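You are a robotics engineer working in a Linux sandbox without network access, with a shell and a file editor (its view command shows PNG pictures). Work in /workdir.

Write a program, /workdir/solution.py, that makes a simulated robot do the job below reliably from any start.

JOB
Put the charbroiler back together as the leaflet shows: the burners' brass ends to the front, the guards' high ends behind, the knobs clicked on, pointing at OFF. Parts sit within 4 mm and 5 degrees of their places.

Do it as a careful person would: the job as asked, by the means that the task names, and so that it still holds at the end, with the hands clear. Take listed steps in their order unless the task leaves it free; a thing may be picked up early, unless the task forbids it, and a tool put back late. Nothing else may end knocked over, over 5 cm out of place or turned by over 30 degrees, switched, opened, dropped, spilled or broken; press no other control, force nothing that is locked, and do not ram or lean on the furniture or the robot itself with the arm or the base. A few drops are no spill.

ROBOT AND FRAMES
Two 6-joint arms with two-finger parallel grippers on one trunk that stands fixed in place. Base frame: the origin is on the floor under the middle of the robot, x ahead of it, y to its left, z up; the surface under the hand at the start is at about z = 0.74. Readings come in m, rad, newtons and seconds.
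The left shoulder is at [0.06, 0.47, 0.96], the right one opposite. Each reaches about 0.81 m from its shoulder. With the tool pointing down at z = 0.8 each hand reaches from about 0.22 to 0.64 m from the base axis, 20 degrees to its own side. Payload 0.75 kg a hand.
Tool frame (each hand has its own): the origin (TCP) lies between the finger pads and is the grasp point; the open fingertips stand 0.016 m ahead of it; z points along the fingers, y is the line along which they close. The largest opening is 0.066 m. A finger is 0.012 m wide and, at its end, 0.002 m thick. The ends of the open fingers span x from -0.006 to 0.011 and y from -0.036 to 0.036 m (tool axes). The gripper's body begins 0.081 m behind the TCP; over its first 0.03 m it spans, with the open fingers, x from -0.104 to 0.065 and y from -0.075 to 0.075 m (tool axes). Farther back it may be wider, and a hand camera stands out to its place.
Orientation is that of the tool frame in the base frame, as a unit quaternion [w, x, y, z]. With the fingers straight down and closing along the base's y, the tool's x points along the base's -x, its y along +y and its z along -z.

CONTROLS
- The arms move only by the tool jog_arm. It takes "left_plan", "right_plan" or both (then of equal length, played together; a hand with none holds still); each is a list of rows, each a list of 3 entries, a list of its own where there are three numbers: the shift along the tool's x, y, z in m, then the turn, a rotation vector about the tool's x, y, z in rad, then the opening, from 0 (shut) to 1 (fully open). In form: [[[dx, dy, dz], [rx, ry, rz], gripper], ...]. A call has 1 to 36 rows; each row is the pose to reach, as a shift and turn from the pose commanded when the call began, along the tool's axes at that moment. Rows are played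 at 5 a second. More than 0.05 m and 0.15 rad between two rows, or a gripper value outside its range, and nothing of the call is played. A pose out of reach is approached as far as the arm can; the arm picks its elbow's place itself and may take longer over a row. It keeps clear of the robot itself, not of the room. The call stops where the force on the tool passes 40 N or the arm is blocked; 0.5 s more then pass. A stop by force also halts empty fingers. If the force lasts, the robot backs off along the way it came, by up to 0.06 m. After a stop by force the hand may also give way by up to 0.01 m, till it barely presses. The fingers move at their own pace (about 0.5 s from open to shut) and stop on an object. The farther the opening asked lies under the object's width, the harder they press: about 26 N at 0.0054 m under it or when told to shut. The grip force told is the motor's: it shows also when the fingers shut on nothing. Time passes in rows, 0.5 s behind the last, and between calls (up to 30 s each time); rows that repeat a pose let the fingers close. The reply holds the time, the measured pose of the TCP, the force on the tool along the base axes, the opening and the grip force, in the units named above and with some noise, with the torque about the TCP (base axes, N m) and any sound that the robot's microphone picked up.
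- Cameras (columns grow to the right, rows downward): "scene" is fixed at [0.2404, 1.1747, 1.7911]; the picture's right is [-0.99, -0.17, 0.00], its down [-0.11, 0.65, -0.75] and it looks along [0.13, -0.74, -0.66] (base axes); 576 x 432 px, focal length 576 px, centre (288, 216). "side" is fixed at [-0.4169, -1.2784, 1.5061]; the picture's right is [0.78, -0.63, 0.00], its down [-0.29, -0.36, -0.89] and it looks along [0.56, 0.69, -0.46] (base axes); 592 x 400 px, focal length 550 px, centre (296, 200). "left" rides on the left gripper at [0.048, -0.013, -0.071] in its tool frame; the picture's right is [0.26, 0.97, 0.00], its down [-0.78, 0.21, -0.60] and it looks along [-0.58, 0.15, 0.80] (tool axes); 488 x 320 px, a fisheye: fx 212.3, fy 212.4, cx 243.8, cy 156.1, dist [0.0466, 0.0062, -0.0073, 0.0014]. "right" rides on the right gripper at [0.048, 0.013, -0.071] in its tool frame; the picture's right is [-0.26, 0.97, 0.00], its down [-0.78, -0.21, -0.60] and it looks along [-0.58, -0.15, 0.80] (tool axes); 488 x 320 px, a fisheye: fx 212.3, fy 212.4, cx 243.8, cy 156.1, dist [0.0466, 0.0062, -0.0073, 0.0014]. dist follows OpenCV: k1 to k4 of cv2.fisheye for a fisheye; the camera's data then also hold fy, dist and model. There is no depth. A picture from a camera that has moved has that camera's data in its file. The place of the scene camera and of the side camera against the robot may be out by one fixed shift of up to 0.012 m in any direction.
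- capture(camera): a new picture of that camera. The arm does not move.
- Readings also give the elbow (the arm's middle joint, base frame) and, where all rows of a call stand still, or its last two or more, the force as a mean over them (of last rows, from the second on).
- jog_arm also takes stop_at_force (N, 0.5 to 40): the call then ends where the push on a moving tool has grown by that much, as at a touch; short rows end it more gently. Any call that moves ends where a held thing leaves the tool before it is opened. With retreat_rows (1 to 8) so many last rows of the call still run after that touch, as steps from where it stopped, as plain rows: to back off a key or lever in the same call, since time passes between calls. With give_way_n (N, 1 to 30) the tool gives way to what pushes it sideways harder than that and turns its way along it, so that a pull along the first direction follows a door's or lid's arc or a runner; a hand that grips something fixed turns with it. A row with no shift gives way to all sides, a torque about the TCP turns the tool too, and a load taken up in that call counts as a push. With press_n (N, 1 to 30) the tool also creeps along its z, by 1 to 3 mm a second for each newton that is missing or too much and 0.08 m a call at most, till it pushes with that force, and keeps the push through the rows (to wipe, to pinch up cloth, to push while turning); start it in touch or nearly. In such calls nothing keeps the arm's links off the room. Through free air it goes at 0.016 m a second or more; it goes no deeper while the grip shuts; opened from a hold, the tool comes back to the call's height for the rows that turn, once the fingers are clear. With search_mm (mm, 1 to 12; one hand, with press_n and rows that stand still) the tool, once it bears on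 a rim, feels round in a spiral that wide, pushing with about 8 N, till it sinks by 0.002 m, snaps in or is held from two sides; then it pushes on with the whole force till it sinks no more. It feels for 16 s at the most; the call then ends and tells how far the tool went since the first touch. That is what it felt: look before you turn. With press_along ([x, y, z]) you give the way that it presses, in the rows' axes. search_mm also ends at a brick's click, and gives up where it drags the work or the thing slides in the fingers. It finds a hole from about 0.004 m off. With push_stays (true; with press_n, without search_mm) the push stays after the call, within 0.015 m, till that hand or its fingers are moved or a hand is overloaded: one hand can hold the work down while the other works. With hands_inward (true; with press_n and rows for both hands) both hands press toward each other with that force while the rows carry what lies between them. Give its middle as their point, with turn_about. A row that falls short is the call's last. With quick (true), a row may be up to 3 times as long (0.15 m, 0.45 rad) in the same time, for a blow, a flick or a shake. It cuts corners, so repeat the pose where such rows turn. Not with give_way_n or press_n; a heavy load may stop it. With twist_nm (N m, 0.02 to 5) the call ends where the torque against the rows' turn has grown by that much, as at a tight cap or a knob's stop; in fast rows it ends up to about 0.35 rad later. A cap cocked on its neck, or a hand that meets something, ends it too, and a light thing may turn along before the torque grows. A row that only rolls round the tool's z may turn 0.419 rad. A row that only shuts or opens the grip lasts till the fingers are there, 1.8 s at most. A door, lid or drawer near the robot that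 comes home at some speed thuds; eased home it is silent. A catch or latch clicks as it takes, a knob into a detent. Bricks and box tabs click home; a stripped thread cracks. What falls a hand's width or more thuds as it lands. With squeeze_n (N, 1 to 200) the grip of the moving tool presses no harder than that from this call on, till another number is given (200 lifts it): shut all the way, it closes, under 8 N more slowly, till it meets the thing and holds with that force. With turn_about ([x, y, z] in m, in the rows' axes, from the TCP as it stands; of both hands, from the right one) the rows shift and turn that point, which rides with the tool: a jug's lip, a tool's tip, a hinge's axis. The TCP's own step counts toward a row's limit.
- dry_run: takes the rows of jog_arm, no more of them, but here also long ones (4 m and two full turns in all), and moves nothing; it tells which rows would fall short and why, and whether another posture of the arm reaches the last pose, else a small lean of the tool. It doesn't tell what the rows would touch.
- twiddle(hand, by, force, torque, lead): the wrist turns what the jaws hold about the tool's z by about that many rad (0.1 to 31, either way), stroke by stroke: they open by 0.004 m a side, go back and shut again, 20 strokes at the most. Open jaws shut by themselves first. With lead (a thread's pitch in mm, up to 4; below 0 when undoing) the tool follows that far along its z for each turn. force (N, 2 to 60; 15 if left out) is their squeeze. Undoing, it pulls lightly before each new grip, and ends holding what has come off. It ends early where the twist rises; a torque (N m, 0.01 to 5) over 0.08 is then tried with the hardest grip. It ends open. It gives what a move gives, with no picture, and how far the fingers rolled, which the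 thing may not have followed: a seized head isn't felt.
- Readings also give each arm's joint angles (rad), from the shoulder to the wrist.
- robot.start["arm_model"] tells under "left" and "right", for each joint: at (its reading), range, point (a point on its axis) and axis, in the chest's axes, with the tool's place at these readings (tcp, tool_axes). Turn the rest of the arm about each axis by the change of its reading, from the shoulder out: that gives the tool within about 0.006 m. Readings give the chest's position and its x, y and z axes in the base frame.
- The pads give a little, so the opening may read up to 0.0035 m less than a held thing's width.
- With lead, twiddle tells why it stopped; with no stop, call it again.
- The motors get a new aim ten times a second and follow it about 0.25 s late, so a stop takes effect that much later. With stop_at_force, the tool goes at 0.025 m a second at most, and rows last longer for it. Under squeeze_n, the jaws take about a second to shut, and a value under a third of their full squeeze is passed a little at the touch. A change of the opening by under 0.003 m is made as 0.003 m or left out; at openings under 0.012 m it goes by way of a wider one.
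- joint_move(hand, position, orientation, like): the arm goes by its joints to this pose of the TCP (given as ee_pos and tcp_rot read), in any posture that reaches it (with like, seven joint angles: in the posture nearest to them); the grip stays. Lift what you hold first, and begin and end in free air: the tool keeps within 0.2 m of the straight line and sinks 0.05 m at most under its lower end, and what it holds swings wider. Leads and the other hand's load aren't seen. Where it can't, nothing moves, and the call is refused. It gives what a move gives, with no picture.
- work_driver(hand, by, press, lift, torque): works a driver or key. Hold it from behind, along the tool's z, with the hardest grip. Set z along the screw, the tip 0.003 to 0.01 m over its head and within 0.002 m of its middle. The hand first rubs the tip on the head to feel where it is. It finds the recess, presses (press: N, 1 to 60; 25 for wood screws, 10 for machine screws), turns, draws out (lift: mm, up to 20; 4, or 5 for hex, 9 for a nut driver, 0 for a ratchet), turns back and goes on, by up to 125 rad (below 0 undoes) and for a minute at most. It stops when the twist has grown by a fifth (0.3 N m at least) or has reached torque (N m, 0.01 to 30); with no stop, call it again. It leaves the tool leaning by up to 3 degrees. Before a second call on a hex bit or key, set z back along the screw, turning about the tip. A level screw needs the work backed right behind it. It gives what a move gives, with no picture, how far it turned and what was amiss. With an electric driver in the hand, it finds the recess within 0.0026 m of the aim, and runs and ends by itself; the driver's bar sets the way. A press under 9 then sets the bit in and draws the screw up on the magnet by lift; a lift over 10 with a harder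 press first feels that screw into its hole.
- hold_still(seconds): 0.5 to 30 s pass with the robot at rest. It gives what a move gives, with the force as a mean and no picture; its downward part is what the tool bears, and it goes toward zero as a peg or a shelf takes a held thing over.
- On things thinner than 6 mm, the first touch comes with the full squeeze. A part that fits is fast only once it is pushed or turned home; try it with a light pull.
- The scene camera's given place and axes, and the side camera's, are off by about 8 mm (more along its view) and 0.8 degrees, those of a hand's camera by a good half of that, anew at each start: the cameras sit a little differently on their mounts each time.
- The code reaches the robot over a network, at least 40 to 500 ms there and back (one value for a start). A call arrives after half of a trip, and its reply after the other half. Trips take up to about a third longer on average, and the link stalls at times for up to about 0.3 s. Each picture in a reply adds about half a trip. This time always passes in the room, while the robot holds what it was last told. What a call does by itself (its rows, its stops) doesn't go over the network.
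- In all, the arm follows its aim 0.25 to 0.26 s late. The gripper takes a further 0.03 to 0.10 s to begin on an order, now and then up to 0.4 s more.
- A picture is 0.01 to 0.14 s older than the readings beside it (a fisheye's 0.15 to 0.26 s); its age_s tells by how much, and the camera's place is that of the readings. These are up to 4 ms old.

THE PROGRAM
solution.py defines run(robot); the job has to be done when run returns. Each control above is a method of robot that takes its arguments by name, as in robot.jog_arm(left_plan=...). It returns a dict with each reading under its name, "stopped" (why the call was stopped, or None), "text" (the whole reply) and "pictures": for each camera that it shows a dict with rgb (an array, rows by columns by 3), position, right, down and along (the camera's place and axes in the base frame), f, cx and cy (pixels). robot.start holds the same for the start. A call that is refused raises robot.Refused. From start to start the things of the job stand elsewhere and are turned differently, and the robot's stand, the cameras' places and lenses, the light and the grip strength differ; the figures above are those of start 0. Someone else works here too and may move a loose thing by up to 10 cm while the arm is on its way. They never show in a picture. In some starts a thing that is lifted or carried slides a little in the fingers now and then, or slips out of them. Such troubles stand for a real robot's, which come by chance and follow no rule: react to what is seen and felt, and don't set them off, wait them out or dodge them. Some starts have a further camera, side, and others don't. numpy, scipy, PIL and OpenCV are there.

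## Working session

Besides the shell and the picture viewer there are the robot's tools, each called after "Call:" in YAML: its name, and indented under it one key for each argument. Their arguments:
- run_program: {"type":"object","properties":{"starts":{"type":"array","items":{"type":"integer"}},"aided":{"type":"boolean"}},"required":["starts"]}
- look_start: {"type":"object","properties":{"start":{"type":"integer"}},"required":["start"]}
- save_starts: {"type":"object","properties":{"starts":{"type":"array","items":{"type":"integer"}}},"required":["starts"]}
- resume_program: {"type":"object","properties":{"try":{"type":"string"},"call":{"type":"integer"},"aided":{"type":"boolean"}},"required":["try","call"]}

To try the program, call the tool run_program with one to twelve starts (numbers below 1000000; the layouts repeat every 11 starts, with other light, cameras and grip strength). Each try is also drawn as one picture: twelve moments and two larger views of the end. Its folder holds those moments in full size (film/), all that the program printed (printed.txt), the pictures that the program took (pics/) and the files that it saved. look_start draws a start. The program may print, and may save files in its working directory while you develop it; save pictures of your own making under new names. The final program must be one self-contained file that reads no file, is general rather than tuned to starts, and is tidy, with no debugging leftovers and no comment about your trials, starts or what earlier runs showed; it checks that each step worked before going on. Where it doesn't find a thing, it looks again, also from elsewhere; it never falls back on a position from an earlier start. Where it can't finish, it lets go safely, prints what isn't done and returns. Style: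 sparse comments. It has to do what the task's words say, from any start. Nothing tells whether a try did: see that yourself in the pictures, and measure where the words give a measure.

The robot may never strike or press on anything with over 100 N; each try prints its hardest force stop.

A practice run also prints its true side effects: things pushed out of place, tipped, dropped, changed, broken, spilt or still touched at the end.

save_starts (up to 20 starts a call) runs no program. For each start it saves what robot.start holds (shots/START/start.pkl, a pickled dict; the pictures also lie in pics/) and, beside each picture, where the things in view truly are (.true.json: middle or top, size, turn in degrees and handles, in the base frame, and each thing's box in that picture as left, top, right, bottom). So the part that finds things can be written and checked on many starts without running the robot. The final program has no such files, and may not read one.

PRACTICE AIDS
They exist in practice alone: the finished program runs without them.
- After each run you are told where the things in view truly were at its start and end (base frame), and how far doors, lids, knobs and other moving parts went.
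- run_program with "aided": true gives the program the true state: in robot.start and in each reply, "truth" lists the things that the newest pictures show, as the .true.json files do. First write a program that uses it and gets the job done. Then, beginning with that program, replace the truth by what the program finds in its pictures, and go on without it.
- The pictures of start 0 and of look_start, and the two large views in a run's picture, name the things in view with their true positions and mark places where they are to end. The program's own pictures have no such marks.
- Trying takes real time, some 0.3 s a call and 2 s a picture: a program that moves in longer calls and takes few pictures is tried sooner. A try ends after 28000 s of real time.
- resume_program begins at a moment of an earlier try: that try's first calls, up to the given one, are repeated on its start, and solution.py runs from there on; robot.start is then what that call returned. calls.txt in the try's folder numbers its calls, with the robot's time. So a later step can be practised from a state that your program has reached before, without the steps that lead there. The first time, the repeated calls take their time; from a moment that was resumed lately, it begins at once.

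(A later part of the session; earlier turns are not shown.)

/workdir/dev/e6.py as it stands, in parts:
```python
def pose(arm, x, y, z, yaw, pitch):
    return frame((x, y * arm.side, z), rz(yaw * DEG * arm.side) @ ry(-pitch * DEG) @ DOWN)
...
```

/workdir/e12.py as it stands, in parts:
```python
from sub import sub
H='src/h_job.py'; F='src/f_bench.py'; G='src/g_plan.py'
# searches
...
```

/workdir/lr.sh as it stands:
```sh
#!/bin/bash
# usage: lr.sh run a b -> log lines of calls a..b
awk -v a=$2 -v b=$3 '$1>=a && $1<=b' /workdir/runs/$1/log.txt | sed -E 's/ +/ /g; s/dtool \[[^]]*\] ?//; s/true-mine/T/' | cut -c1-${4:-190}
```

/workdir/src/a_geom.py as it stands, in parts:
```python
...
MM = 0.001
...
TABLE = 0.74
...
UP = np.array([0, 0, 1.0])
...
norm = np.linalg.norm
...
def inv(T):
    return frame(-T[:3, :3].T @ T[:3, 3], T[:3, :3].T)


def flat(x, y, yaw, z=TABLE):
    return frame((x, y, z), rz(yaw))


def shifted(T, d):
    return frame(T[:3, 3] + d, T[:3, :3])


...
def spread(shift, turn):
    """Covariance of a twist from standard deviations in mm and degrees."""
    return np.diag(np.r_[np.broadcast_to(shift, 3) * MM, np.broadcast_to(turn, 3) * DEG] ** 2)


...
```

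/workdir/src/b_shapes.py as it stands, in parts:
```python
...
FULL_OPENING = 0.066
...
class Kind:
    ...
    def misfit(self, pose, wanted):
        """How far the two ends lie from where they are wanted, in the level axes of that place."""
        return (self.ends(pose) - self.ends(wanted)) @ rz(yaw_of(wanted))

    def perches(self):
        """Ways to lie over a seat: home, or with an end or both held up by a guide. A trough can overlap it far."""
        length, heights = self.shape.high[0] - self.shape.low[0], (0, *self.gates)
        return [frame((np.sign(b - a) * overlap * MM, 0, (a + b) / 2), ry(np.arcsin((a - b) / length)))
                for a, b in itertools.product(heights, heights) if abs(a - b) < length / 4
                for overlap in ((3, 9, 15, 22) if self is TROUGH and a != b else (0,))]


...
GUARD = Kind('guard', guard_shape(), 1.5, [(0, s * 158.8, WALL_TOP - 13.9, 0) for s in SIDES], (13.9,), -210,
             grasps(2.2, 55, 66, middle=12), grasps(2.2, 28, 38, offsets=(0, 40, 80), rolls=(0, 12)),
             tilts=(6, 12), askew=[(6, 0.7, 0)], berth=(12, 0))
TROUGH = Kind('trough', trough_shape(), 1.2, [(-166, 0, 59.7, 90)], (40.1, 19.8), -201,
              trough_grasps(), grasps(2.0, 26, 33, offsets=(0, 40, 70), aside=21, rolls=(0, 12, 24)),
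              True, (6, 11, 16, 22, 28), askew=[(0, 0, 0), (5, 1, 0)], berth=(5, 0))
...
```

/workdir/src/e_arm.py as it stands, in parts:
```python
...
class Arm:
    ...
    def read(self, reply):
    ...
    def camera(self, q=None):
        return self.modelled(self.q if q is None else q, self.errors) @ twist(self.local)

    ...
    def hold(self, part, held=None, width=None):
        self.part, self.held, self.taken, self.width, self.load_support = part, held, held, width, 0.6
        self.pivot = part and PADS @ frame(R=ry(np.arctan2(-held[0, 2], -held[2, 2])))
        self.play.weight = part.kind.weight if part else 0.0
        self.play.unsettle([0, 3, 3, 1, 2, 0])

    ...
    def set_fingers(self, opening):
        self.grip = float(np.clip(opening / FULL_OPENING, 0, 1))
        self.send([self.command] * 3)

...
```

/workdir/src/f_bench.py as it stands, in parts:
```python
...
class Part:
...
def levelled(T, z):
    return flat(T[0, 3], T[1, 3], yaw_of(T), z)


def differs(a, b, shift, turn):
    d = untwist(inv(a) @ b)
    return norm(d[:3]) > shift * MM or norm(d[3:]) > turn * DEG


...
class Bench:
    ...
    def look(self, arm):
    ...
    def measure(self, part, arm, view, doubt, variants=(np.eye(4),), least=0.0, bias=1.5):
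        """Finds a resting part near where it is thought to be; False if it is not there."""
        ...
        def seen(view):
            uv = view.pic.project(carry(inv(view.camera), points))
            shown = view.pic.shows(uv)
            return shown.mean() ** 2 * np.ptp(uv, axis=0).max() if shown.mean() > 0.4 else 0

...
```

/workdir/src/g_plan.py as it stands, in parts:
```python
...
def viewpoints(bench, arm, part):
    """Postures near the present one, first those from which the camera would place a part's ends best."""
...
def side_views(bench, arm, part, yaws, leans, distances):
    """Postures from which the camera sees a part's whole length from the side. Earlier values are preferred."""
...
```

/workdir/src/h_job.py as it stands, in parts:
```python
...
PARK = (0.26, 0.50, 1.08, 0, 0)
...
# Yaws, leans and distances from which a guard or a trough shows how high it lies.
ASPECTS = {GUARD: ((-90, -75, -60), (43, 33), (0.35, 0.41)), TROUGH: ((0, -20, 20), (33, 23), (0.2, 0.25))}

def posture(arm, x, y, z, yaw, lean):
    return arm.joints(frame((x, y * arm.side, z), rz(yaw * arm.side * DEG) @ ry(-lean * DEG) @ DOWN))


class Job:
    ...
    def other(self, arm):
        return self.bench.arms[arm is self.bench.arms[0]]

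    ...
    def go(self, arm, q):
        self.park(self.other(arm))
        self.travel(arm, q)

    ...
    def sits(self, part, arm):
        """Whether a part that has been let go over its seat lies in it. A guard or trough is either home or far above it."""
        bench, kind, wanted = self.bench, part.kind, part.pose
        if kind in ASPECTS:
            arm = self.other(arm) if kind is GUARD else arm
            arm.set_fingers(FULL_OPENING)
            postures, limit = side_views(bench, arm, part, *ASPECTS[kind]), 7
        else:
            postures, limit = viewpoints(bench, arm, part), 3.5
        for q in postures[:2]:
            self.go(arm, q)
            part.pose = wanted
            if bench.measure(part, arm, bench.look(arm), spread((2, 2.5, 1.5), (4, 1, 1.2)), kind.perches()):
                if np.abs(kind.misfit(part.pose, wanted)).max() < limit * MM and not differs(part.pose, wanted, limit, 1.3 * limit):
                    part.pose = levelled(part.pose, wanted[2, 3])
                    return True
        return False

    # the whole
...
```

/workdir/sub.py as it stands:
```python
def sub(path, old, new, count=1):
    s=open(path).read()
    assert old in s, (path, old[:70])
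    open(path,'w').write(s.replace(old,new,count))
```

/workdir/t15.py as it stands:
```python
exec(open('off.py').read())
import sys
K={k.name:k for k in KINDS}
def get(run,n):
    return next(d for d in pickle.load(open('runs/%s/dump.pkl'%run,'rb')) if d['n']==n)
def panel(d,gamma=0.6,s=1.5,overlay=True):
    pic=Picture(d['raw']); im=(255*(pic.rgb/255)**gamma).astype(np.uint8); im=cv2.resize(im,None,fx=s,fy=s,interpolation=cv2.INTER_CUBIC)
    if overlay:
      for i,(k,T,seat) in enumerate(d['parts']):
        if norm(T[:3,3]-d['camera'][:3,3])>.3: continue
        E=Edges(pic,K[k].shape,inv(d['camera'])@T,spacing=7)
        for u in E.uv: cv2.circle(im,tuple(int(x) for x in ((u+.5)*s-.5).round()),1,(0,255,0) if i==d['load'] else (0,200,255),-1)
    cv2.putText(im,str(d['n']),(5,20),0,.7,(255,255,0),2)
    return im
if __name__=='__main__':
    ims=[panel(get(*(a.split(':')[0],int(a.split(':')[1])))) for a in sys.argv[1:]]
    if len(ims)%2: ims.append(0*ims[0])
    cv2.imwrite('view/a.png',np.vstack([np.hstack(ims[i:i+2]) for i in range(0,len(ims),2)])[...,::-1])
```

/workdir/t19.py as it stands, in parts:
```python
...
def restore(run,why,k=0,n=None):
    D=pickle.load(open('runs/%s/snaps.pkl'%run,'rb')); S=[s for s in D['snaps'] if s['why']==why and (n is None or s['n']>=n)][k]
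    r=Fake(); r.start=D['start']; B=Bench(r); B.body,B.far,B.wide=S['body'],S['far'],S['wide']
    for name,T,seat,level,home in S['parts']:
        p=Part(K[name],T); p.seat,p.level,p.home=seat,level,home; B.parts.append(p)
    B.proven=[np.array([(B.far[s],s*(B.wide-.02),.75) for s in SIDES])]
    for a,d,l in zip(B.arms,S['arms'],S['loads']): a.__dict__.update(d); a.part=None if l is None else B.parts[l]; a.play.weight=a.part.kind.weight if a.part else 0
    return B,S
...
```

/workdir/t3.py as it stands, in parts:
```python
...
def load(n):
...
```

```bash
cd /workdir && ./lr.sh 044_start84 1120 1137 170 | grep -v creep; n=$(./lr.sh 044_start84 1120 1137 | grep "measure guard False" | awk '{print "044_start84:"$1}' | tr '\n' ' '); echo $n; python3 t15.py $n; grep -h "measure guard" runs/044_start*/log.txt | awk '{print $4,$6}' | sort | uniq -c | awk '{printf "%s %s:%s  ",$2,$3,$1}'
```

```text
1122 look body n217 s0.61 | load s0.69/1 d[-0. -0. -0.1 -0. 0. -0. ] | x-0.3 y-3.9,-4.4 z18.7,20.0 T [ 1.4 -1.2 -0.3] yaw 0.2
1124 look body n204 s0.58 | load s0.68/1 d[-0. 0. -0. -0. 0. -0.] | x-0.2 y-3.7,-3.9 z14.3,14.1 T [ 1.1 -0.8 -0.2] yaw 0.1
1128 look body n165 s0.61 | load s0.66/1 d[-0. -0.2 0. 0.2 -0. -0. ] | x0.4 y0.6,0.8 z2.9,0.2 T [ 2.2 -0.5 0.5] yaw 0.0
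1129 look body n85 s0.69 
1129 across n0 s0.00 d [0. 0. 0. 0. 0. 0.] | x0.4 y0.6,0.8 z2.9,0.2 T [ 2.2 -0.5 0.5] yaw 0.0
1136 look body n85 s0.66 
1136 measure guard False n0 s0.00 d [0. 0. 0. 0. 0. 0.] T [ 1.9 -1.2 2.1] yaw 0.1
1136 MISSEATED guard [0. 0. 0. 0. 0. 0.] T [ 1.9 -1.2 2.1] yaw 0.1
1136 PLAN guard [ 571. -275. 884.] cost 0.6 0.1s seat 0 r p-16 r0 o14 w2 t0 z0 op7.0 h50 | r p-16 r0 o14 w2 t6 z1 op7.0 h39
044_start84:1136
False s0.00:19  True s0.44:2  True s0.46:1  True s0.47:1  True s0.48:1  True s0.49:2  True s0.51:1  True s0.53:2  True s0.54:2  True s0.55:4  True s0.56:7  True s0.57:5  True s0.58:9  True s0.59:5  True s0.60:7  True s0.61:4  True s0.62:7  True s0.63:5  True s0.64:9  True s0.65:7  True s0.66:7  True s0.67:8  True s0.68:9  True s0.69:4  True s0.70:5  True s0.71:2  True s0.72:1  True s0.73:3  True s0.74:3  True s0.75:2  True s0.76:1  True s0.77:2  True s0.78:1  True s0.80:1  True s0.81:1  True s0.83:1  
```

View /workdir/view/a.png

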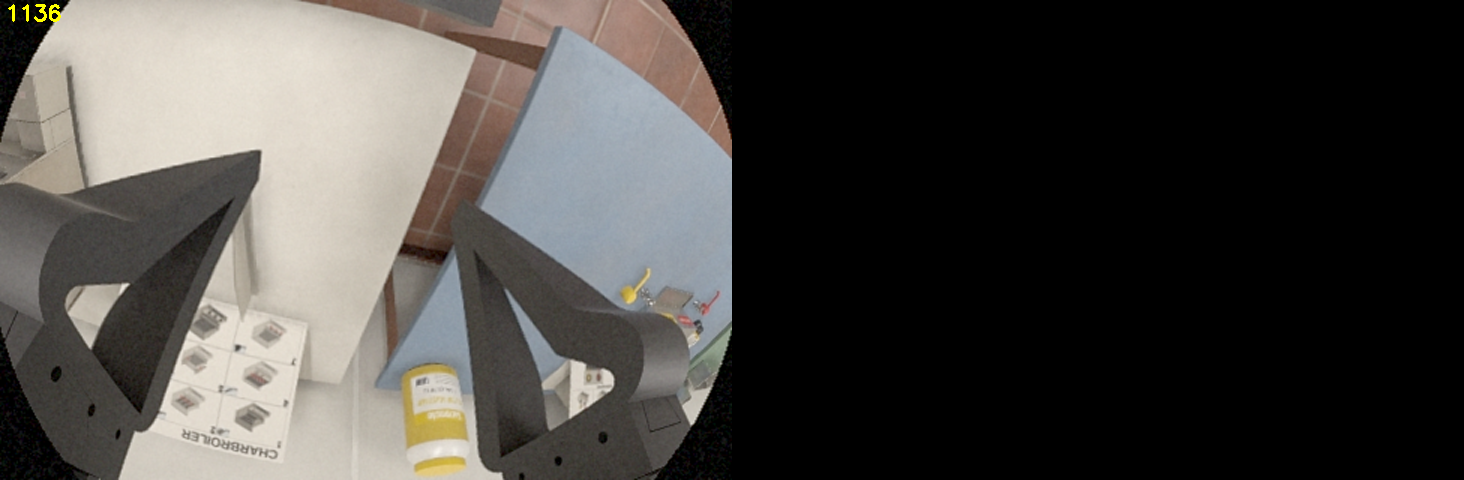

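```bash
cd /workdir && cat > t64.py <<'EOF'
exec(open('t19.py').read().split("if __name__=='__main__':")[0])
np.set_printoptions(precision=2,suppress=True,linewidth=200)
B,S=restore('044_start84','advance',-1)
for a in B.arms: a.hold(None); a.q=posture(a,*PARK)
old=B.body; seated=[p for p in B.parts if p.seat is not None]; rel=[inv(old)@p.pose for p in seated]; B.parts=seated
for asp in (ASPECTS[GUARD],((-90,-75,-60),(43,33,53),(0.35,0.41,0.47,0.53))):
  for x in (.52,.57,.6):
    for y in (-.15,-.12,-.02,.03):
        B.body=flat(x,y,0,TABLE)
        for p,T in zip(seated,rel): p.pose=B.body@T
        out=[]
        for k,seat in enumerate(GUARD.seats):
          for dz in (0,.05):
            g=Part(GUARD,shifted(B.body@seat,dz*UP)); arm=B.arms[0 if seat[1,3]<0 else 1]
            qs=side_views(B,arm,g,*asp); out.append('-' if qs[0] is arm.q else '%d/%.2f'%(len(qs),norm(arm.camera(qs[0])[:3,3]-g.pose[:3,3])))
        t=Part(TROUGH,B.body@TROUGH.seats[0]); out+=['T-' if side_views(B,a,t,*ASPECTS[TROUGH])[0] is a.q else 'T' for a in B.arms]
        print(x,y,out)
EOF
OMP_NUM_THREADS=1 python3 t64.py
```

```text
0.52 -0.15 ['-', '-', '10/0.38', '8/0.38', 'T', 'T']
0.52 -0.12 ['1/0.43', '-', '10/0.38', '6/0.38', 'T', 'T']
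0.52 -0.02 ['4/0.38', '2/0.43', '6/0.38', '4/0.38', 'T', 'T']
0.52 0.03 ['5/0.38', '4/0.38', '4/0.38', '3/0.43', 'T', 'T']
0.57 -0.15 ['-', '-', '6/0.38', '6/0.38', 'T', 'T']
0.57 -0.12 ['-', '-', '6/0.38', '4/0.38', 'T', 'T']
0.57 -0.02 ['2/0.43', '1/0.43', '4/0.38', '2/0.43', 'T', 'T']
0.57 0.03 ['4/0.38', '2/0.43', '2/0.43', '1/0.43', 'T', 'T']
0.6 -0.15 ['-', '-', '6/0.38', '4/0.38', 'T-', 'T']
0.6 -0.12 ['-', '-', '6/0.38', '2/0.38', 'T', 'T']
0.6 -0.02 ['1/0.43', '-', '2/0.43', '2/0.43', 'T', 'T']
0.6 0.03 ['2/0.43', '1/0.43', '2/0.43', '-', 'T', 'T']
0.52 -0.15 ['10/0.43', '7/0.43', '30/0.38', '25/0.38', 'T', 'T']
0.52 -0.12 ['11/0.37', '7/0.43', '30/0.38', '23/0.38', 'T', 'T']
0.52 -0.02 ['20/0.38', '14/0.43', '24/0.38', '20/0.38', 'T', 'T']
0.52 0.03 ['22/0.38', '20/0.38', '20/0.38', '18/0.43', 'T', 'T']
0.57 -0.15 ['7/0.43', '5/0.49', '23/0.38', '19/0.38', 'T', 'T']
0.57 -0.12 ['8/0.43', '6/0.49', '23/0.38', '16/0.38', 'T', 'T']
0.57 -0.02 ['14/0.43', '11/0.37', '17/0.38', '12/0.43', 'T', 'T']
0.57 0.03 ['16/0.38', '12/0.43', '14/0.43', '11/0.37', 'T', 'T']
0.6 -0.15 ['5/0.49', '3/0.55', '20/0.38', '14/0.38', 'T-', 'T']
0.6 -0.12 ['6/0.43', '4/0.49', '19/0.38', '12/0.38', 'T', 'T']
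0.6 -0.02 ['11/0.49', '9/0.37', '14/0.43', '12/0.37', 'T', 'T']
0.6 0.03 ['12/0.43', '11/0.37', '12/0.49', '10/0.37', 'T', 'T']
```

```bash
cd /workdir && cat > e14.py <<'EOF'
from sub import sub
sub('src/h_job.py', "GUARD: ((-90, -75, -60), (43, 33), (0.35, 0.41))", "GUARD: ((-90, -75, -60), (43, 33, 53), (0.35, 0.41, 0.47, 0.53))")
sub('src/h_job.py', "ASPECTS = {GUARD: ((-90, -75, -60), (43, 33, 53), (0.35, 0.41, 0.47, 0.53)), TROUGH:", "ASPECTS = {GUARD: ((-90, -75, -60), (43, 33, 53), (0.35, 0.41, 0.47, 0.53)),\n           TROUGH:")
sub('src/h_job.py', '''        if kind in ASPECTS:
            arm = self.other(arm) if kind is GUARD else arm
            arm.set_fingers(FULL_OPENING)
            postures, limit = side_views(bench, arm, part, *ASPECTS[kind]), 7
        else:
            postures, limit = viewpoints(bench, arm, part), 3.5
        for q in postures[:2]:
            self.go(arm, q)
            part.pose = wanted
            if bench.measure(part, arm, bench.look(arm), spread((2, 2.5, 1.5), (4, 1, 1.2)), kind.perches()):
                if np.abs(kind.misfit(part.pose, wanted)).max() < limit * MM and not differs(part.pose, wanted, limit, 1.3 * limit):
                    part.pose = levelled(part.pose, wanted[2, 3])
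                    return True
        return False
''', '''        stops, limit = [(arm, q) for q in viewpoints(bench, arm, part)], 3.5
        if kind in ASPECTS:
            arm = self.other(arm) if kind is GUARD else arm
            arm.set_fingers(FULL_OPENING)
            stops, limit = [(arm, q) for q in side_views(bench, arm, part, *ASPECTS[kind])[:2]] + stops, 7
        for k, (arm, q) in enumerate(stops[:3]):
            if k == 2 and part.pose is not wanted:
                break
            self.go(arm, q)
            probe = Part(kind, wanted, level=False)
            if bench.measure(part, arm, bench.look(arm), spread((2, 2.5, 1.5), (4, 1, 1.2)), kind.perches()):
                if np.abs(kind.misfit(part.pose, wanted)).max() < limit * MM and not differs(part.pose, wanted, limit, 1.3 * limit):
                    part.pose = levelled(part.pose, wanted[2, 3])
                    return True
        return False
''')
EOF
for r in 027_start38 029_start43; do grep -E "guard SLIP|slipped out" runs/$r/log.txt | tail -1; tail -3 runs/$r/printed.txt; done; ./lr.sh 027_start38 710 720 150;  ./lr.sh 029_start43 788 795 150; cat dev/dbg.py | sed -n 1,200p | grep -n "sits" 
```

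```text
 717 TROUBLE a guard slipped out of the fingers
a guard is missing
not done: guards, troughs, knobs
seated 335100 calls 1430 sim 2951 cpu 515
 793 TROUBLE a guard slipped out of the fingers
a guard is missing
not done: guards, troughs, knobs
seated 335100 calls 1404 sim 2936 cpu 518
 710 creep err [0.1 0.2 0.3] [-0. 0.5 0.1]
 714 creep err [ 0.2 -0.5 -1. ] [ 0.1 -0.5 0.5]
 715 fingers 0.0 -> 2.5 F33 moved [ 0. -0.1 0.1 -0.1 0. 0.2]
 716 creep err [-1.8 -0.6 -3.5] [ 0.3 -0.3 0.2]
 717 !! jog_arm stopped in row 9 (left hand): the held thing left the tool; the commanded pose is now the measured one left joints allow a turn about 
 717 TROUBLE a guard slipped out of the fingers
 718 creep err [-0.4 -0.5 -2.1] [-0.1 0.2 0.1]
 788 creep err [5.1 0.5 6.6] [ 0.3 -1.8 -0.3]
 789 creep err [ 5.3 -6.9 6.7] [ 0. -1.9 -0.7]
 790 creep err [ 5.1 -4.2 15.5] [-0.3 -2.2 0.1]
 791 look body n221 s0.68 | load s0.46/3 d[-0. -0.3 0. 0.1 -4. 0. ] | x10.2 y-0.3,-4.2 z-12.8,40.7 T [ -3.1 0.9 -12.1] yaw 0.9
 791 TROUBLE a guard caught on its wall
 792 creep err [ -9.5 4.1 -20.8] [-0.9 4.2 0.4]
 792 PLAN guard [ 519. -178. 923.] cost 1.3 0.1s seat None r p-0 r-0 o16 w2 t0 z0 op7.0 h50
 793 !! jog_arm stopped in row 18 (right hand): the held thing left the tool; the commanded pose is now the measured one right joints allow a turn abo
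 793 TROUBLE a guard slipped out of the fingers
121:@hook(Job, 'sits')
```

```bash
cd /workdir && python3 - <<'EOF'
import pickle, numpy as np
for r,n in (('027_start38',717),('029_start43',793)):
    D=pickle.load(open('runs/%s/dump.pkl'%r,'rb')); seen=set()
    for d in D:
        if d['n']>n and d['n']<n+60:
            for t in d['truth'] or []:
                if t['name']=='splash guard':
                    k=(tuple(np.round(t['centre'],3)),t['yaw'])
                    if k not in seen: seen.add(k); print(r,d['n'],t)
EOF
cat src/e_arm.py
```

```text
027_start38 722 {'name': 'splash guard', 'centre': [0.47, 0.612, 0.748], 'size': [0.024, 0.267, 0.082], 'yaw': 77.0, 'tilt': 99, 'foot_top_z': [0.729, 0.766]}
027_start38 722 {'name': 'splash guard', 'centre': [0.439, 0.67, 0.781], 'size': [0.024, 0.267, 0.082], 'yaw': -100.0, 'tilt': 0, 'foot_top_z': [0.74, 0.822]}
029_start43 799 {'name': 'splash guard', 'centre': [0.521, 0.139, 0.927], 'size': [0.024, 0.267, 0.082], 'yaw': -90.0, 'tilt': 0, 'foot_top_z': [0.886, 0.968]}
029_start43 799 {'name': 'splash guard', 'centre': [0.461, -0.035, 0.888], 'size': [0.024, 0.267, 0.082], 'yaw': 134.0, 'tilt': 99, 'foot_top_z': [0.87, 0.907]}


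# ---------------------------------------------------------------- the arms

UPPER_ARM, ELBOW_SET, FOREARM, HAND = 0.3059, 0.196, 0.3, 0.1997
LOWEST = np.array([-2.0, -1.1, ELBOW_SET + 0.3, -2.8, 0.26, -2.85])
HIGHEST = np.array([2.0, 1.265, 2.8, 2.8, 2.05, 2.85])
FAST, SLOW = 32 * MM, 5 * MM
CAMERA_MOUNT = {'left': frame((0.048, -0.0128, -0.071), rot((-0.5433, -0.4199, 1.2654))),
                'right': frame((0.048, 0.0128, -0.0702), rot((-0.4481, -0.5832, 1.7606)))}


def chain(q):
    """Tool pose from the shoulder, the elbow and wrist, and the tool's twist per joint."""
    turned = rz(q[0])
    fore = turned @ ry(q[1] + q[2])
    rolled = fore @ rz(q[3])
    R = rolled @ ry(q[4]) @ rz(q[5])
    elbow = turned @ ry(q[1] + ELBOW_SET)[:, 2] * UPPER_ARM
    wrist = elbow + fore[:, 2] * FOREARM
    axes = np.array([(0, 0, 1), turned[:, 1], turned[:, 1], fore[:, 2], rolled[:, 1], R[:, 2]])
    return frame(wrist + R[:, 2] * HAND, R), np.array([elbow, wrist]), axes


def jacobian(q):
    T, (elbow, wrist), axes = chain(q)
    levers = T[:3, 3] - np.array([0 * elbow, 0 * elbow, elbow, wrist, wrist, wrist])
    return np.c_[np.cross(axes, levers) @ T[:3, :3], axes @ T[:3, :3]].T


def unchain(T):
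    """Joint angles for tool poses from the shoulder; beyond reach the elbow comes out straight."""
    x, y, z = np.moveaxis(T[..., :3, 3] - T[..., :3, 2] * HAND, -1, 0)
    pan, r = np.arctan2(y, x), np.hypot(x, y)
    bend = np.arccos(np.clip((r * r + z * z - UPPER_ARM ** 2 - FOREARM ** 2) / (2 * UPPER_ARM * FOREARM), -1, 1))
    lift = np.arctan2(r, z) - np.arctan2(FOREARM * np.sin(bend), UPPER_ARM + FOREARM * np.cos(bend))
    c, s, cf, sf = np.cos(pan), np.sin(pan), np.cos(lift + bend), np.sin(lift + bend)
    rows = np.array([[c * cf, s * cf, -sf], [-s, c, 0 * c], [c * sf, s * sf, cf]])
    W = np.moveaxis(rows, (0, 1), (-2, -1)) @ T[..., :3, :3]
    return np.stack([pan, lift - ELBOW_SET, bend + ELBOW_SET, np.arctan2(W[..., 1, 2], W[..., 0, 2]),
                     np.arccos(np.clip(W[..., 2, 2], -1, 1)), np.arctan2(W[..., 2, 1], -W[..., 2, 0])], -1)


def allowed(q, slack=0.0):
    return ((q > LOWEST - slack) & (q < HIGHEST + slack)).all(-1)


def way_out(tool):
    """The steepest way that keeps the fingers on their own sides of a part."""
    return unit(UP - tool[:3, 1] * tool[2, 1])


def effort(q, weight):
    """How far the shoulder must trail its command in order to rise with a load."""
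    fore = q[..., 1] + q[..., 2]
    wrist = UPPER_ARM * np.sin(q[..., 1] + ELBOW_SET) + FOREARM * np.sin(fore)
    hand = HAND * (np.sin(fore) * np.cos(q[..., 4]) + np.cos(fore) * np.cos(q[..., 3]) * np.sin(q[..., 4]))
    return 0.0428 + 0.09 * (wrist - 0.45) + 0.0091 * weight * (wrist + hand)


def with_shoulder(q, angle, height):
    """The posture with the shoulder at a given angle, the wrist at a height above its own and the hand's bearing kept."""
    T, (_, wrist), _ = chain(q)
    drop = wrist[2] + height - UPPER_ARM * np.cos(angle + ELBOW_SET)
    elbow = max(np.arccos(np.clip(drop / FOREARM, -1, 1)) - angle, LOWEST[2] - 0.05)
    wrist = chain(np.r_[q[0], angle, elbow, q[3:]])[1][1]
    return unchain(frame(wrist + HAND * T[:3, 2], T[:3, :3]))


class Play:
    """How far the joints rest from their command: sag, and friction against the last motion."""
    JERK = np.array([1.2, 2, 2.7, 3, 3, 3]) * 1e-3

    def __init__(self):
        self.values = 1e-3 * np.array([[0, 0, 0, 2.3, 0, 0], [23, 60, 6.6, 19.4, 29, 2.5], [5, 0, 4, 7, 0, 1],
                                       [0, 0, 20, 3, 0, 0], [0, 0, 20, 4, 0, 0], [0, 0, 0, 3, 0, 0]])
        doubt = 1e-3 * np.array([[2, 3, 0, 1, 2, 0], [6, 15, 1, 3, 8, 0.7], [8, 15, 3, 2, 4, 2],
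                                 [3, 3, 15, 1, 1, 0], [6, 6, 15, 1, 1, 0], [3, 3, 0, 1, 1, 0]])
        self.cov = np.array([np.diag(d ** 2) for d in doubt])
        self.side, self.weight = np.zeros(6), 0.0

    def terms(self, q, side):
        far = UPPER_ARM * np.sin(q[1] + ELBOW_SET) + FOREARM * np.sin(q[1] + q[2]) - 0.45
        load = -self.weight * chain(q)[0][2, :3] @ jacobian(q)[:3]
        return np.c_[np.ones(6), np.full(6, far), load, -side, -side * far, -side * np.abs(load)]

    def offset(self, q, side):
        return (self.terms(q, side) * self.values).sum(1)

    def unsettle(self, milliradians):
        """Lets the sag drift, and the friction a little."""
        self.cov[:, 0, 0] += np.square(1e-3 * np.asarray(milliradians))
        self.cov[:, 3, 3] += np.square(0.25e-3 * np.asarray(milliradians))

    def learn(self, q, command, sliding):
        h = self.terms(q, self.side)
        gain = np.einsum('jab,jb->ja', self.cov, h) * sliding[:, None]
        stretched = np.array([0, 1, 2, 0, 1, 0]) * 1.2e-3 / max(q[2] - ELBOW_SET, 0.2)
        total = (gain * h).sum(1) + (0.8 * self.JERK) ** 2 + stretched ** 2
        self.values += gain * ((q - command - (h * self.values).sum(1)) / total)[:, None]
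        self.cov -= gain[:, :, None] * gain[:, None] / total[:, None, None]


class Halted(Exception):
    """A step did not go as planned."""


class Stuck(Halted):
    """A part cannot be found or taken."""


class Lost(Halted):
    """A part is not where it was thought to be."""

    def __init__(self, part, how):
        super().__init__(f'a {part.kind.name} {how}')
        self.part = part


class Arm:
    """One arm. q holds joint readings; tool and camera give where these truly put the hand."""
    DOUBT = np.r_[25 * MM, 25 * MM, 5 * MM, np.array([0.4, 0.4, 2, 0.8, 0.8, 2.5, 2.5, 2.5]) * DEG,
                  np.full(3, 1.2 * MM), np.full(3, 0.2 * DEG)]
    SCATTER = spread(0.6, 0.17)
    SUBSETS = np.array(list(itertools.product((False, True), repeat=6)))

    def __init__(self, robot, hand):
        self.robot, self.hand = robot, hand
        self.side = 1 if hand == 'left' else -1
        self.shoulder = np.array([0.06, 0.47 * self.side, 0.96])
        self.mount = CAMERA_MOUNT[hand]
        self.forget()
        self.play, self.stall = Play(), 0.071
        self.hold(None)
        self.read(robot.start)
        self.grip, self.command, self.adrift = 1.0, self.reading, True

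    def read(self, reply):
        value = lambda name: np.array(reply[f'{self.hand}_{name}'], float)
        turn = Rotation.from_quat(np.roll(value('tcp_rot'), -1)).as_matrix()
        self.reading, self.angles = frame(value('ee_pos') - self.shoulder, turn), value('joint angles')
        q = self.angles[[0, 1, 3, 4, 5, 6]] * (-self.side, 1, 1, -self.side, 1, -self.side)
        J, miss = jacobian(q)[:3], (inv(chain(q)[0]) @ self.reading)[:3, 3]
        self.q = q + J.T @ np.linalg.solve(J @ J.T + 0.1 * np.eye(3), miss)
        self.opening = float(value('gripper_width'))
        if self.part:
            self.part.pose = self.tool() @ self.held

    # where the hand truly is

    def forget(self):
        self.errors, self.cov, self.sights = np.zeros(17), np.diag(self.DOUBT ** 2), []
        self.local = np.zeros(6)

    def base(self, errors):
        return frame(self.shoulder + errors[:3], rot((errors[3], errors[4], 0)))

    def modelled(self, q, errors):
        return self.base(errors) @ chain(q + errors[5:11])[0] @ self.mount @ twist(errors[11:])

    def slopes(self, q, errors):
        camera = self.modelled(q, errors)
        from_base = adjoint(inv(camera) @ self.base(errors))[:, :5]
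        return np.c_[from_base, adjoint(inv(self.mount)) @ jacobian(q + errors[5:11]), np.eye(6)]

    def camera(self, q=None):
        return self.modelled(self.q if q is None else q, self.errors) @ twist(self.local)

    def tool(self, q=None):
        return self.camera(q) @ inv(self.mount)

    def joints(self, tools):
        end = self.mount @ twist(self.errors[11:]) @ twist(self.local) @ inv(self.mount)
        return unchain(inv(self.base(self.errors)) @ tools @ inv(end)) - self.errors[5:11]

    def forearm(self, q):
        elbow, wrist = carry(self.base(self.errors), chain(q + self.errors[5:11])[1])
        return np.linspace(elbow, wrist, 9)

    def camera_cov(self):
        H = self.slopes(self.q, self.errors)
        return H @ self.cov @ H.T + self.SCATTER

    def calibrate(self, camera, info):
        """Takes in where a picture of the body has shown the camera to be."""
        noise = np.linalg.inv(info + np.linalg.inv(spread(100, 30)))
        self.sights.append((self.q, camera, np.linalg.inv(noise + self.SCATTER)))
        for _ in range(3 if len(self.sights) < 4 else 1):
            H, g = np.diag(self.DOUBT ** -2), -self.errors / self.DOUBT ** 2
            for q, seen, weight in self.sights:
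                miss, J = untwist(inv(self.modelled(q, self.errors)) @ seen), self.slopes(q, self.errors)
                trust = 1 / (1 + miss @ weight @ miss / 25) if len(self.sights) > 3 else 1
                H, g = H + trust * J.T @ weight @ J, g + trust * J.T @ weight @ miss
            self.cov = np.linalg.inv(H)
            self.errors = self.errors + self.cov @ g
        self.local = 0.8 * self.SCATTER @ weight @ untwist(inv(self.modelled(self.q, self.errors)) @ camera)

    def hold(self, part, held=None, width=None):
        self.part, self.held, self.taken, self.width, self.load_support = part, held, held, width, 0.6
        self.pivot = part and PADS @ frame(R=ry(np.arctan2(-held[0, 2], -held[2, 2])))
        self.play.weight = part.kind.weight if part else 0.0
        self.play.unsettle([0, 3, 3, 1, 2, 0])

    def slip(self):
        """How the load has moved since it was taken: about the pads, with z down."""
        return untwist(inv(self.pivot) @ self.held @ inv(self.taken) @ self.pivot)

    def slipped(self, slip):
        return self.pivot @ twist(slip) @ inv(self.pivot) @ self.taken

    def wrenched(self):
        """Whether something turns the load so hard that it pries the fingers apart."""
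        return self.opening > self.width + 2.5 * MM

    # moving

    def can_lift(self, q):
        """Far out, the shoulder can hold and lower a heavy part but not raise it."""
        return effort(q, self.play.weight) < self.stall

    def rest_command(self):
        self.play.side = np.zeros(6)
        return chain(np.clip(self.q - self.play.offset(self.q, self.play.side), LOWEST, HIGHEST))[0]

    def anchor(self):
        """In free air, makes the commanded pose known again."""
        if self.adrift:
            goal = self.rest_command()
            turn = np.roll(Rotation.from_matrix(goal[:3, :3]).as_quat(), 1)
            try:
                reply = self.robot.joint_move(hand=self.hand, position=(goal[:3, 3] + self.shoulder).tolist(),
                                              orientation=turn.tolist(), like=self.angles.tolist())
            except self.robot.Refused:
                return
            self.read(reply)
            self.command, self.adrift = goal, bool(reply['stopped'])
            self.play.unsettle([3, 8, 8, 3, 3, 3])

    def send(self, poses, **options):
        steps = [untwist(inv(self.command) @ T).tolist() for T in poses]
        reply = self.robot.jog_arm(**{self.hand + '_plan': [[s[:3], s[3:], self.grip] for s in steps]}, **options)
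        self.command = poses[-1]
        self.read(reply)
        pressing = 'press_n' in options
        short = not pressing and any(words in reply['text'] for words in ('out of reach', "robot's body", 'short by'))
        if reply['stopped'] or short or pressing:
            self.command, self.adrift = self.rest_command(), True
            self.play.unsettle([5, 15, 10, 5, 5, 5])
        if self.part and ('left the tool' in str(reply['stopped']) or self.opening < max(self.width - 6 * MM, MM)):
            raise Lost(self.part, 'slipped out of the fingers')
        if short or reply['stopped'] and not pressing:
            raise Halted(f'the {self.hand} arm ' + ('was stopped' if reply['stopped'] else 'fell short'))
        return reply

    def set_fingers(self, opening):
        self.grip = float(np.clip(opening / FULL_OPENING, 0, 1))
        self.send([self.command] * 3)

    @staticmethod
    def stride(a, b):
        """Length of a move, with turns counted as the way of a point 0.31 m out."""
        twists = np.array([jacobian(q) @ (b - a) for q in (a, (a + b) / 2, b)])
        return max(norm(twists[:, :3], axis=1).max(), 0.31 * norm(twists[:, 3:], axis=1).max(), 0.2 * np.abs(b - a).max())

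    def move(self, path, pace=FAST, touching=False):
        """Takes the joints through the given angles. A joint that is to rest gets a command in the middle of its play."""
        play, rows, travel = self.play, [], 0.0
        last, q = unchain(self.command), self.q
        for goal in path:
            start, step, side = q, goal - q, np.sign(goal - q)
            eased = last + 0.8 * (play.offset(q, play.side) - play.offset(q, 0 * side))
            pace_here = pace if min(q[2], goal[2]) > ELBOW_SET + 0.6 else min(pace, FAST / 2)
            parts = int(np.ceil(self.stride(q, goal) / pace_here - 0.1)) or 1
            for share in np.arange(0 if pace < FAST and (side != play.side)[:3].any() else 1, parts + 1) / parts:
                q = start + step * share
                command = np.where(side == 0, eased, q - play.offset(q, side))
                command[2] = max(command[2], ELBOW_SET + 0.2)
                count = int(self.stride(last, command) / (40 * MM if pace == FAST else 8 * MM)) + 1
                rows += [chain(last + (command - last) * k / count)[0] for k in range(1, count + 1)]
                last = command
            play.side, travel = side, travel + norm(step)
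        play.unsettle(np.array([0.6, 1.5, 1.5, 0.8, 1.2, 0.7]) * (0.7 + 2.5 * min(travel, 1.5)))
        self.local = self.local * np.exp(-travel ** 2)
        rows.append(rows[-1])
        for first in range(0, len(rows), 36):
            self.send(rows[first:first + 36])
        if self.part and not self.adrift and side[1] < 0 and self.q[1] - q[1] > 0.012 and self.q[1] - last[1] > 0.082:
            self.stall = min(self.stall, effort(self.q, play.weight) - 0.002)
        elif pace < FAST:
            done = (self.q - start) * side
            play.learn(self.q, last, done > np.maximum(0.7 * np.abs(step), 2e-3) if touching else (side != 0) & (done > -2e-3))

    def heave(self):
        """Tries the shoulder alone where it may be too weak to rise; a rise of the whole arm would then end in a dip."""
        if self.part and self.can_lift(self.q) and effort(self.q, self.play.weight) > self.stall - 0.008:
            self.move([self.q - (0, 0.035, 0, 0, 0, 0)], SLOW)
            if not self.can_lift(self.q):
                raise Halted(f'the {self.hand} arm cannot lift a {self.part.kind.name} here')

    def rise(self, height, tool=None):
        """Takes the hand up from a pose, as steeply as it can reach."""
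        tool = self.tool() if tool is None else tool
        ways = (unit((1 - share) * way_out(tool) - share * tool[:3, 2]) for share in (0, 0.25, 0.5, 0.75, 1))
        goals = (shifted(tool, height * way) for way in ways)
        self.creep(next((goal for goal in goals if allowed(self.joints(goal), 0.05)), tool), touching=True)

    def trimmed(self, goal, point, upright):
        """Joint angles toward a tool pose; a joint stays put where moving it would do more harm than good."""
        wanted = self.joints(goal)
        if not allowed(wanted, 0.08):
            raise Halted(f'the {self.hand} arm cannot reach')
        step = wanted - self.q
        A = np.array([1, 1, upright, 0.04, 0.04, 0.1])[:, None] * adjoint(inv(frame(point)) @ goal) @ jacobian(wanted)
        best, least, strong = self.q, np.inf, self.can_lift(self.q)
        for moving in self.SUBSETS:
            B = A[:, moving]
            change = np.zeros(6)
            change[moving] = step[moving] + np.linalg.solve(B.T @ B + 4e-4 * np.eye(moving.sum()), B.T @ A @ (step * ~moving))
            jerk = self.play.JERK * np.where(change * self.play.side > 0, 0.8, 1.0) * moving
            cost = norm(A @ (change - step)) ** 2 + norm(A * jerk) ** 2 + 4e-4 * norm(change - step) ** 2
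            if cost < least and (strong or change[1] >= 0):
                best, least = self.q + change, cost
        return best

    def creep(self, goal, point=None, upright=1.0, tolerance=np.inf, touching=False):
        """A short exact move that brings a point of the hand or its load to where the goal has it."""
        point = goal[:3, 3] if point is None else point
        for _ in range(4):
            q = self.trimmed(goal, point, upright)
            if (q == self.q).all():
                return
            self.move([q], SLOW, touching)
            miss = untwist(inv(frame(point)) @ self.tool() @ inv(goal) @ frame(point))
            if norm(miss * (1, 1, upright / 2, 0.02, 0.02, 0.1)) < tolerance:
                return
```

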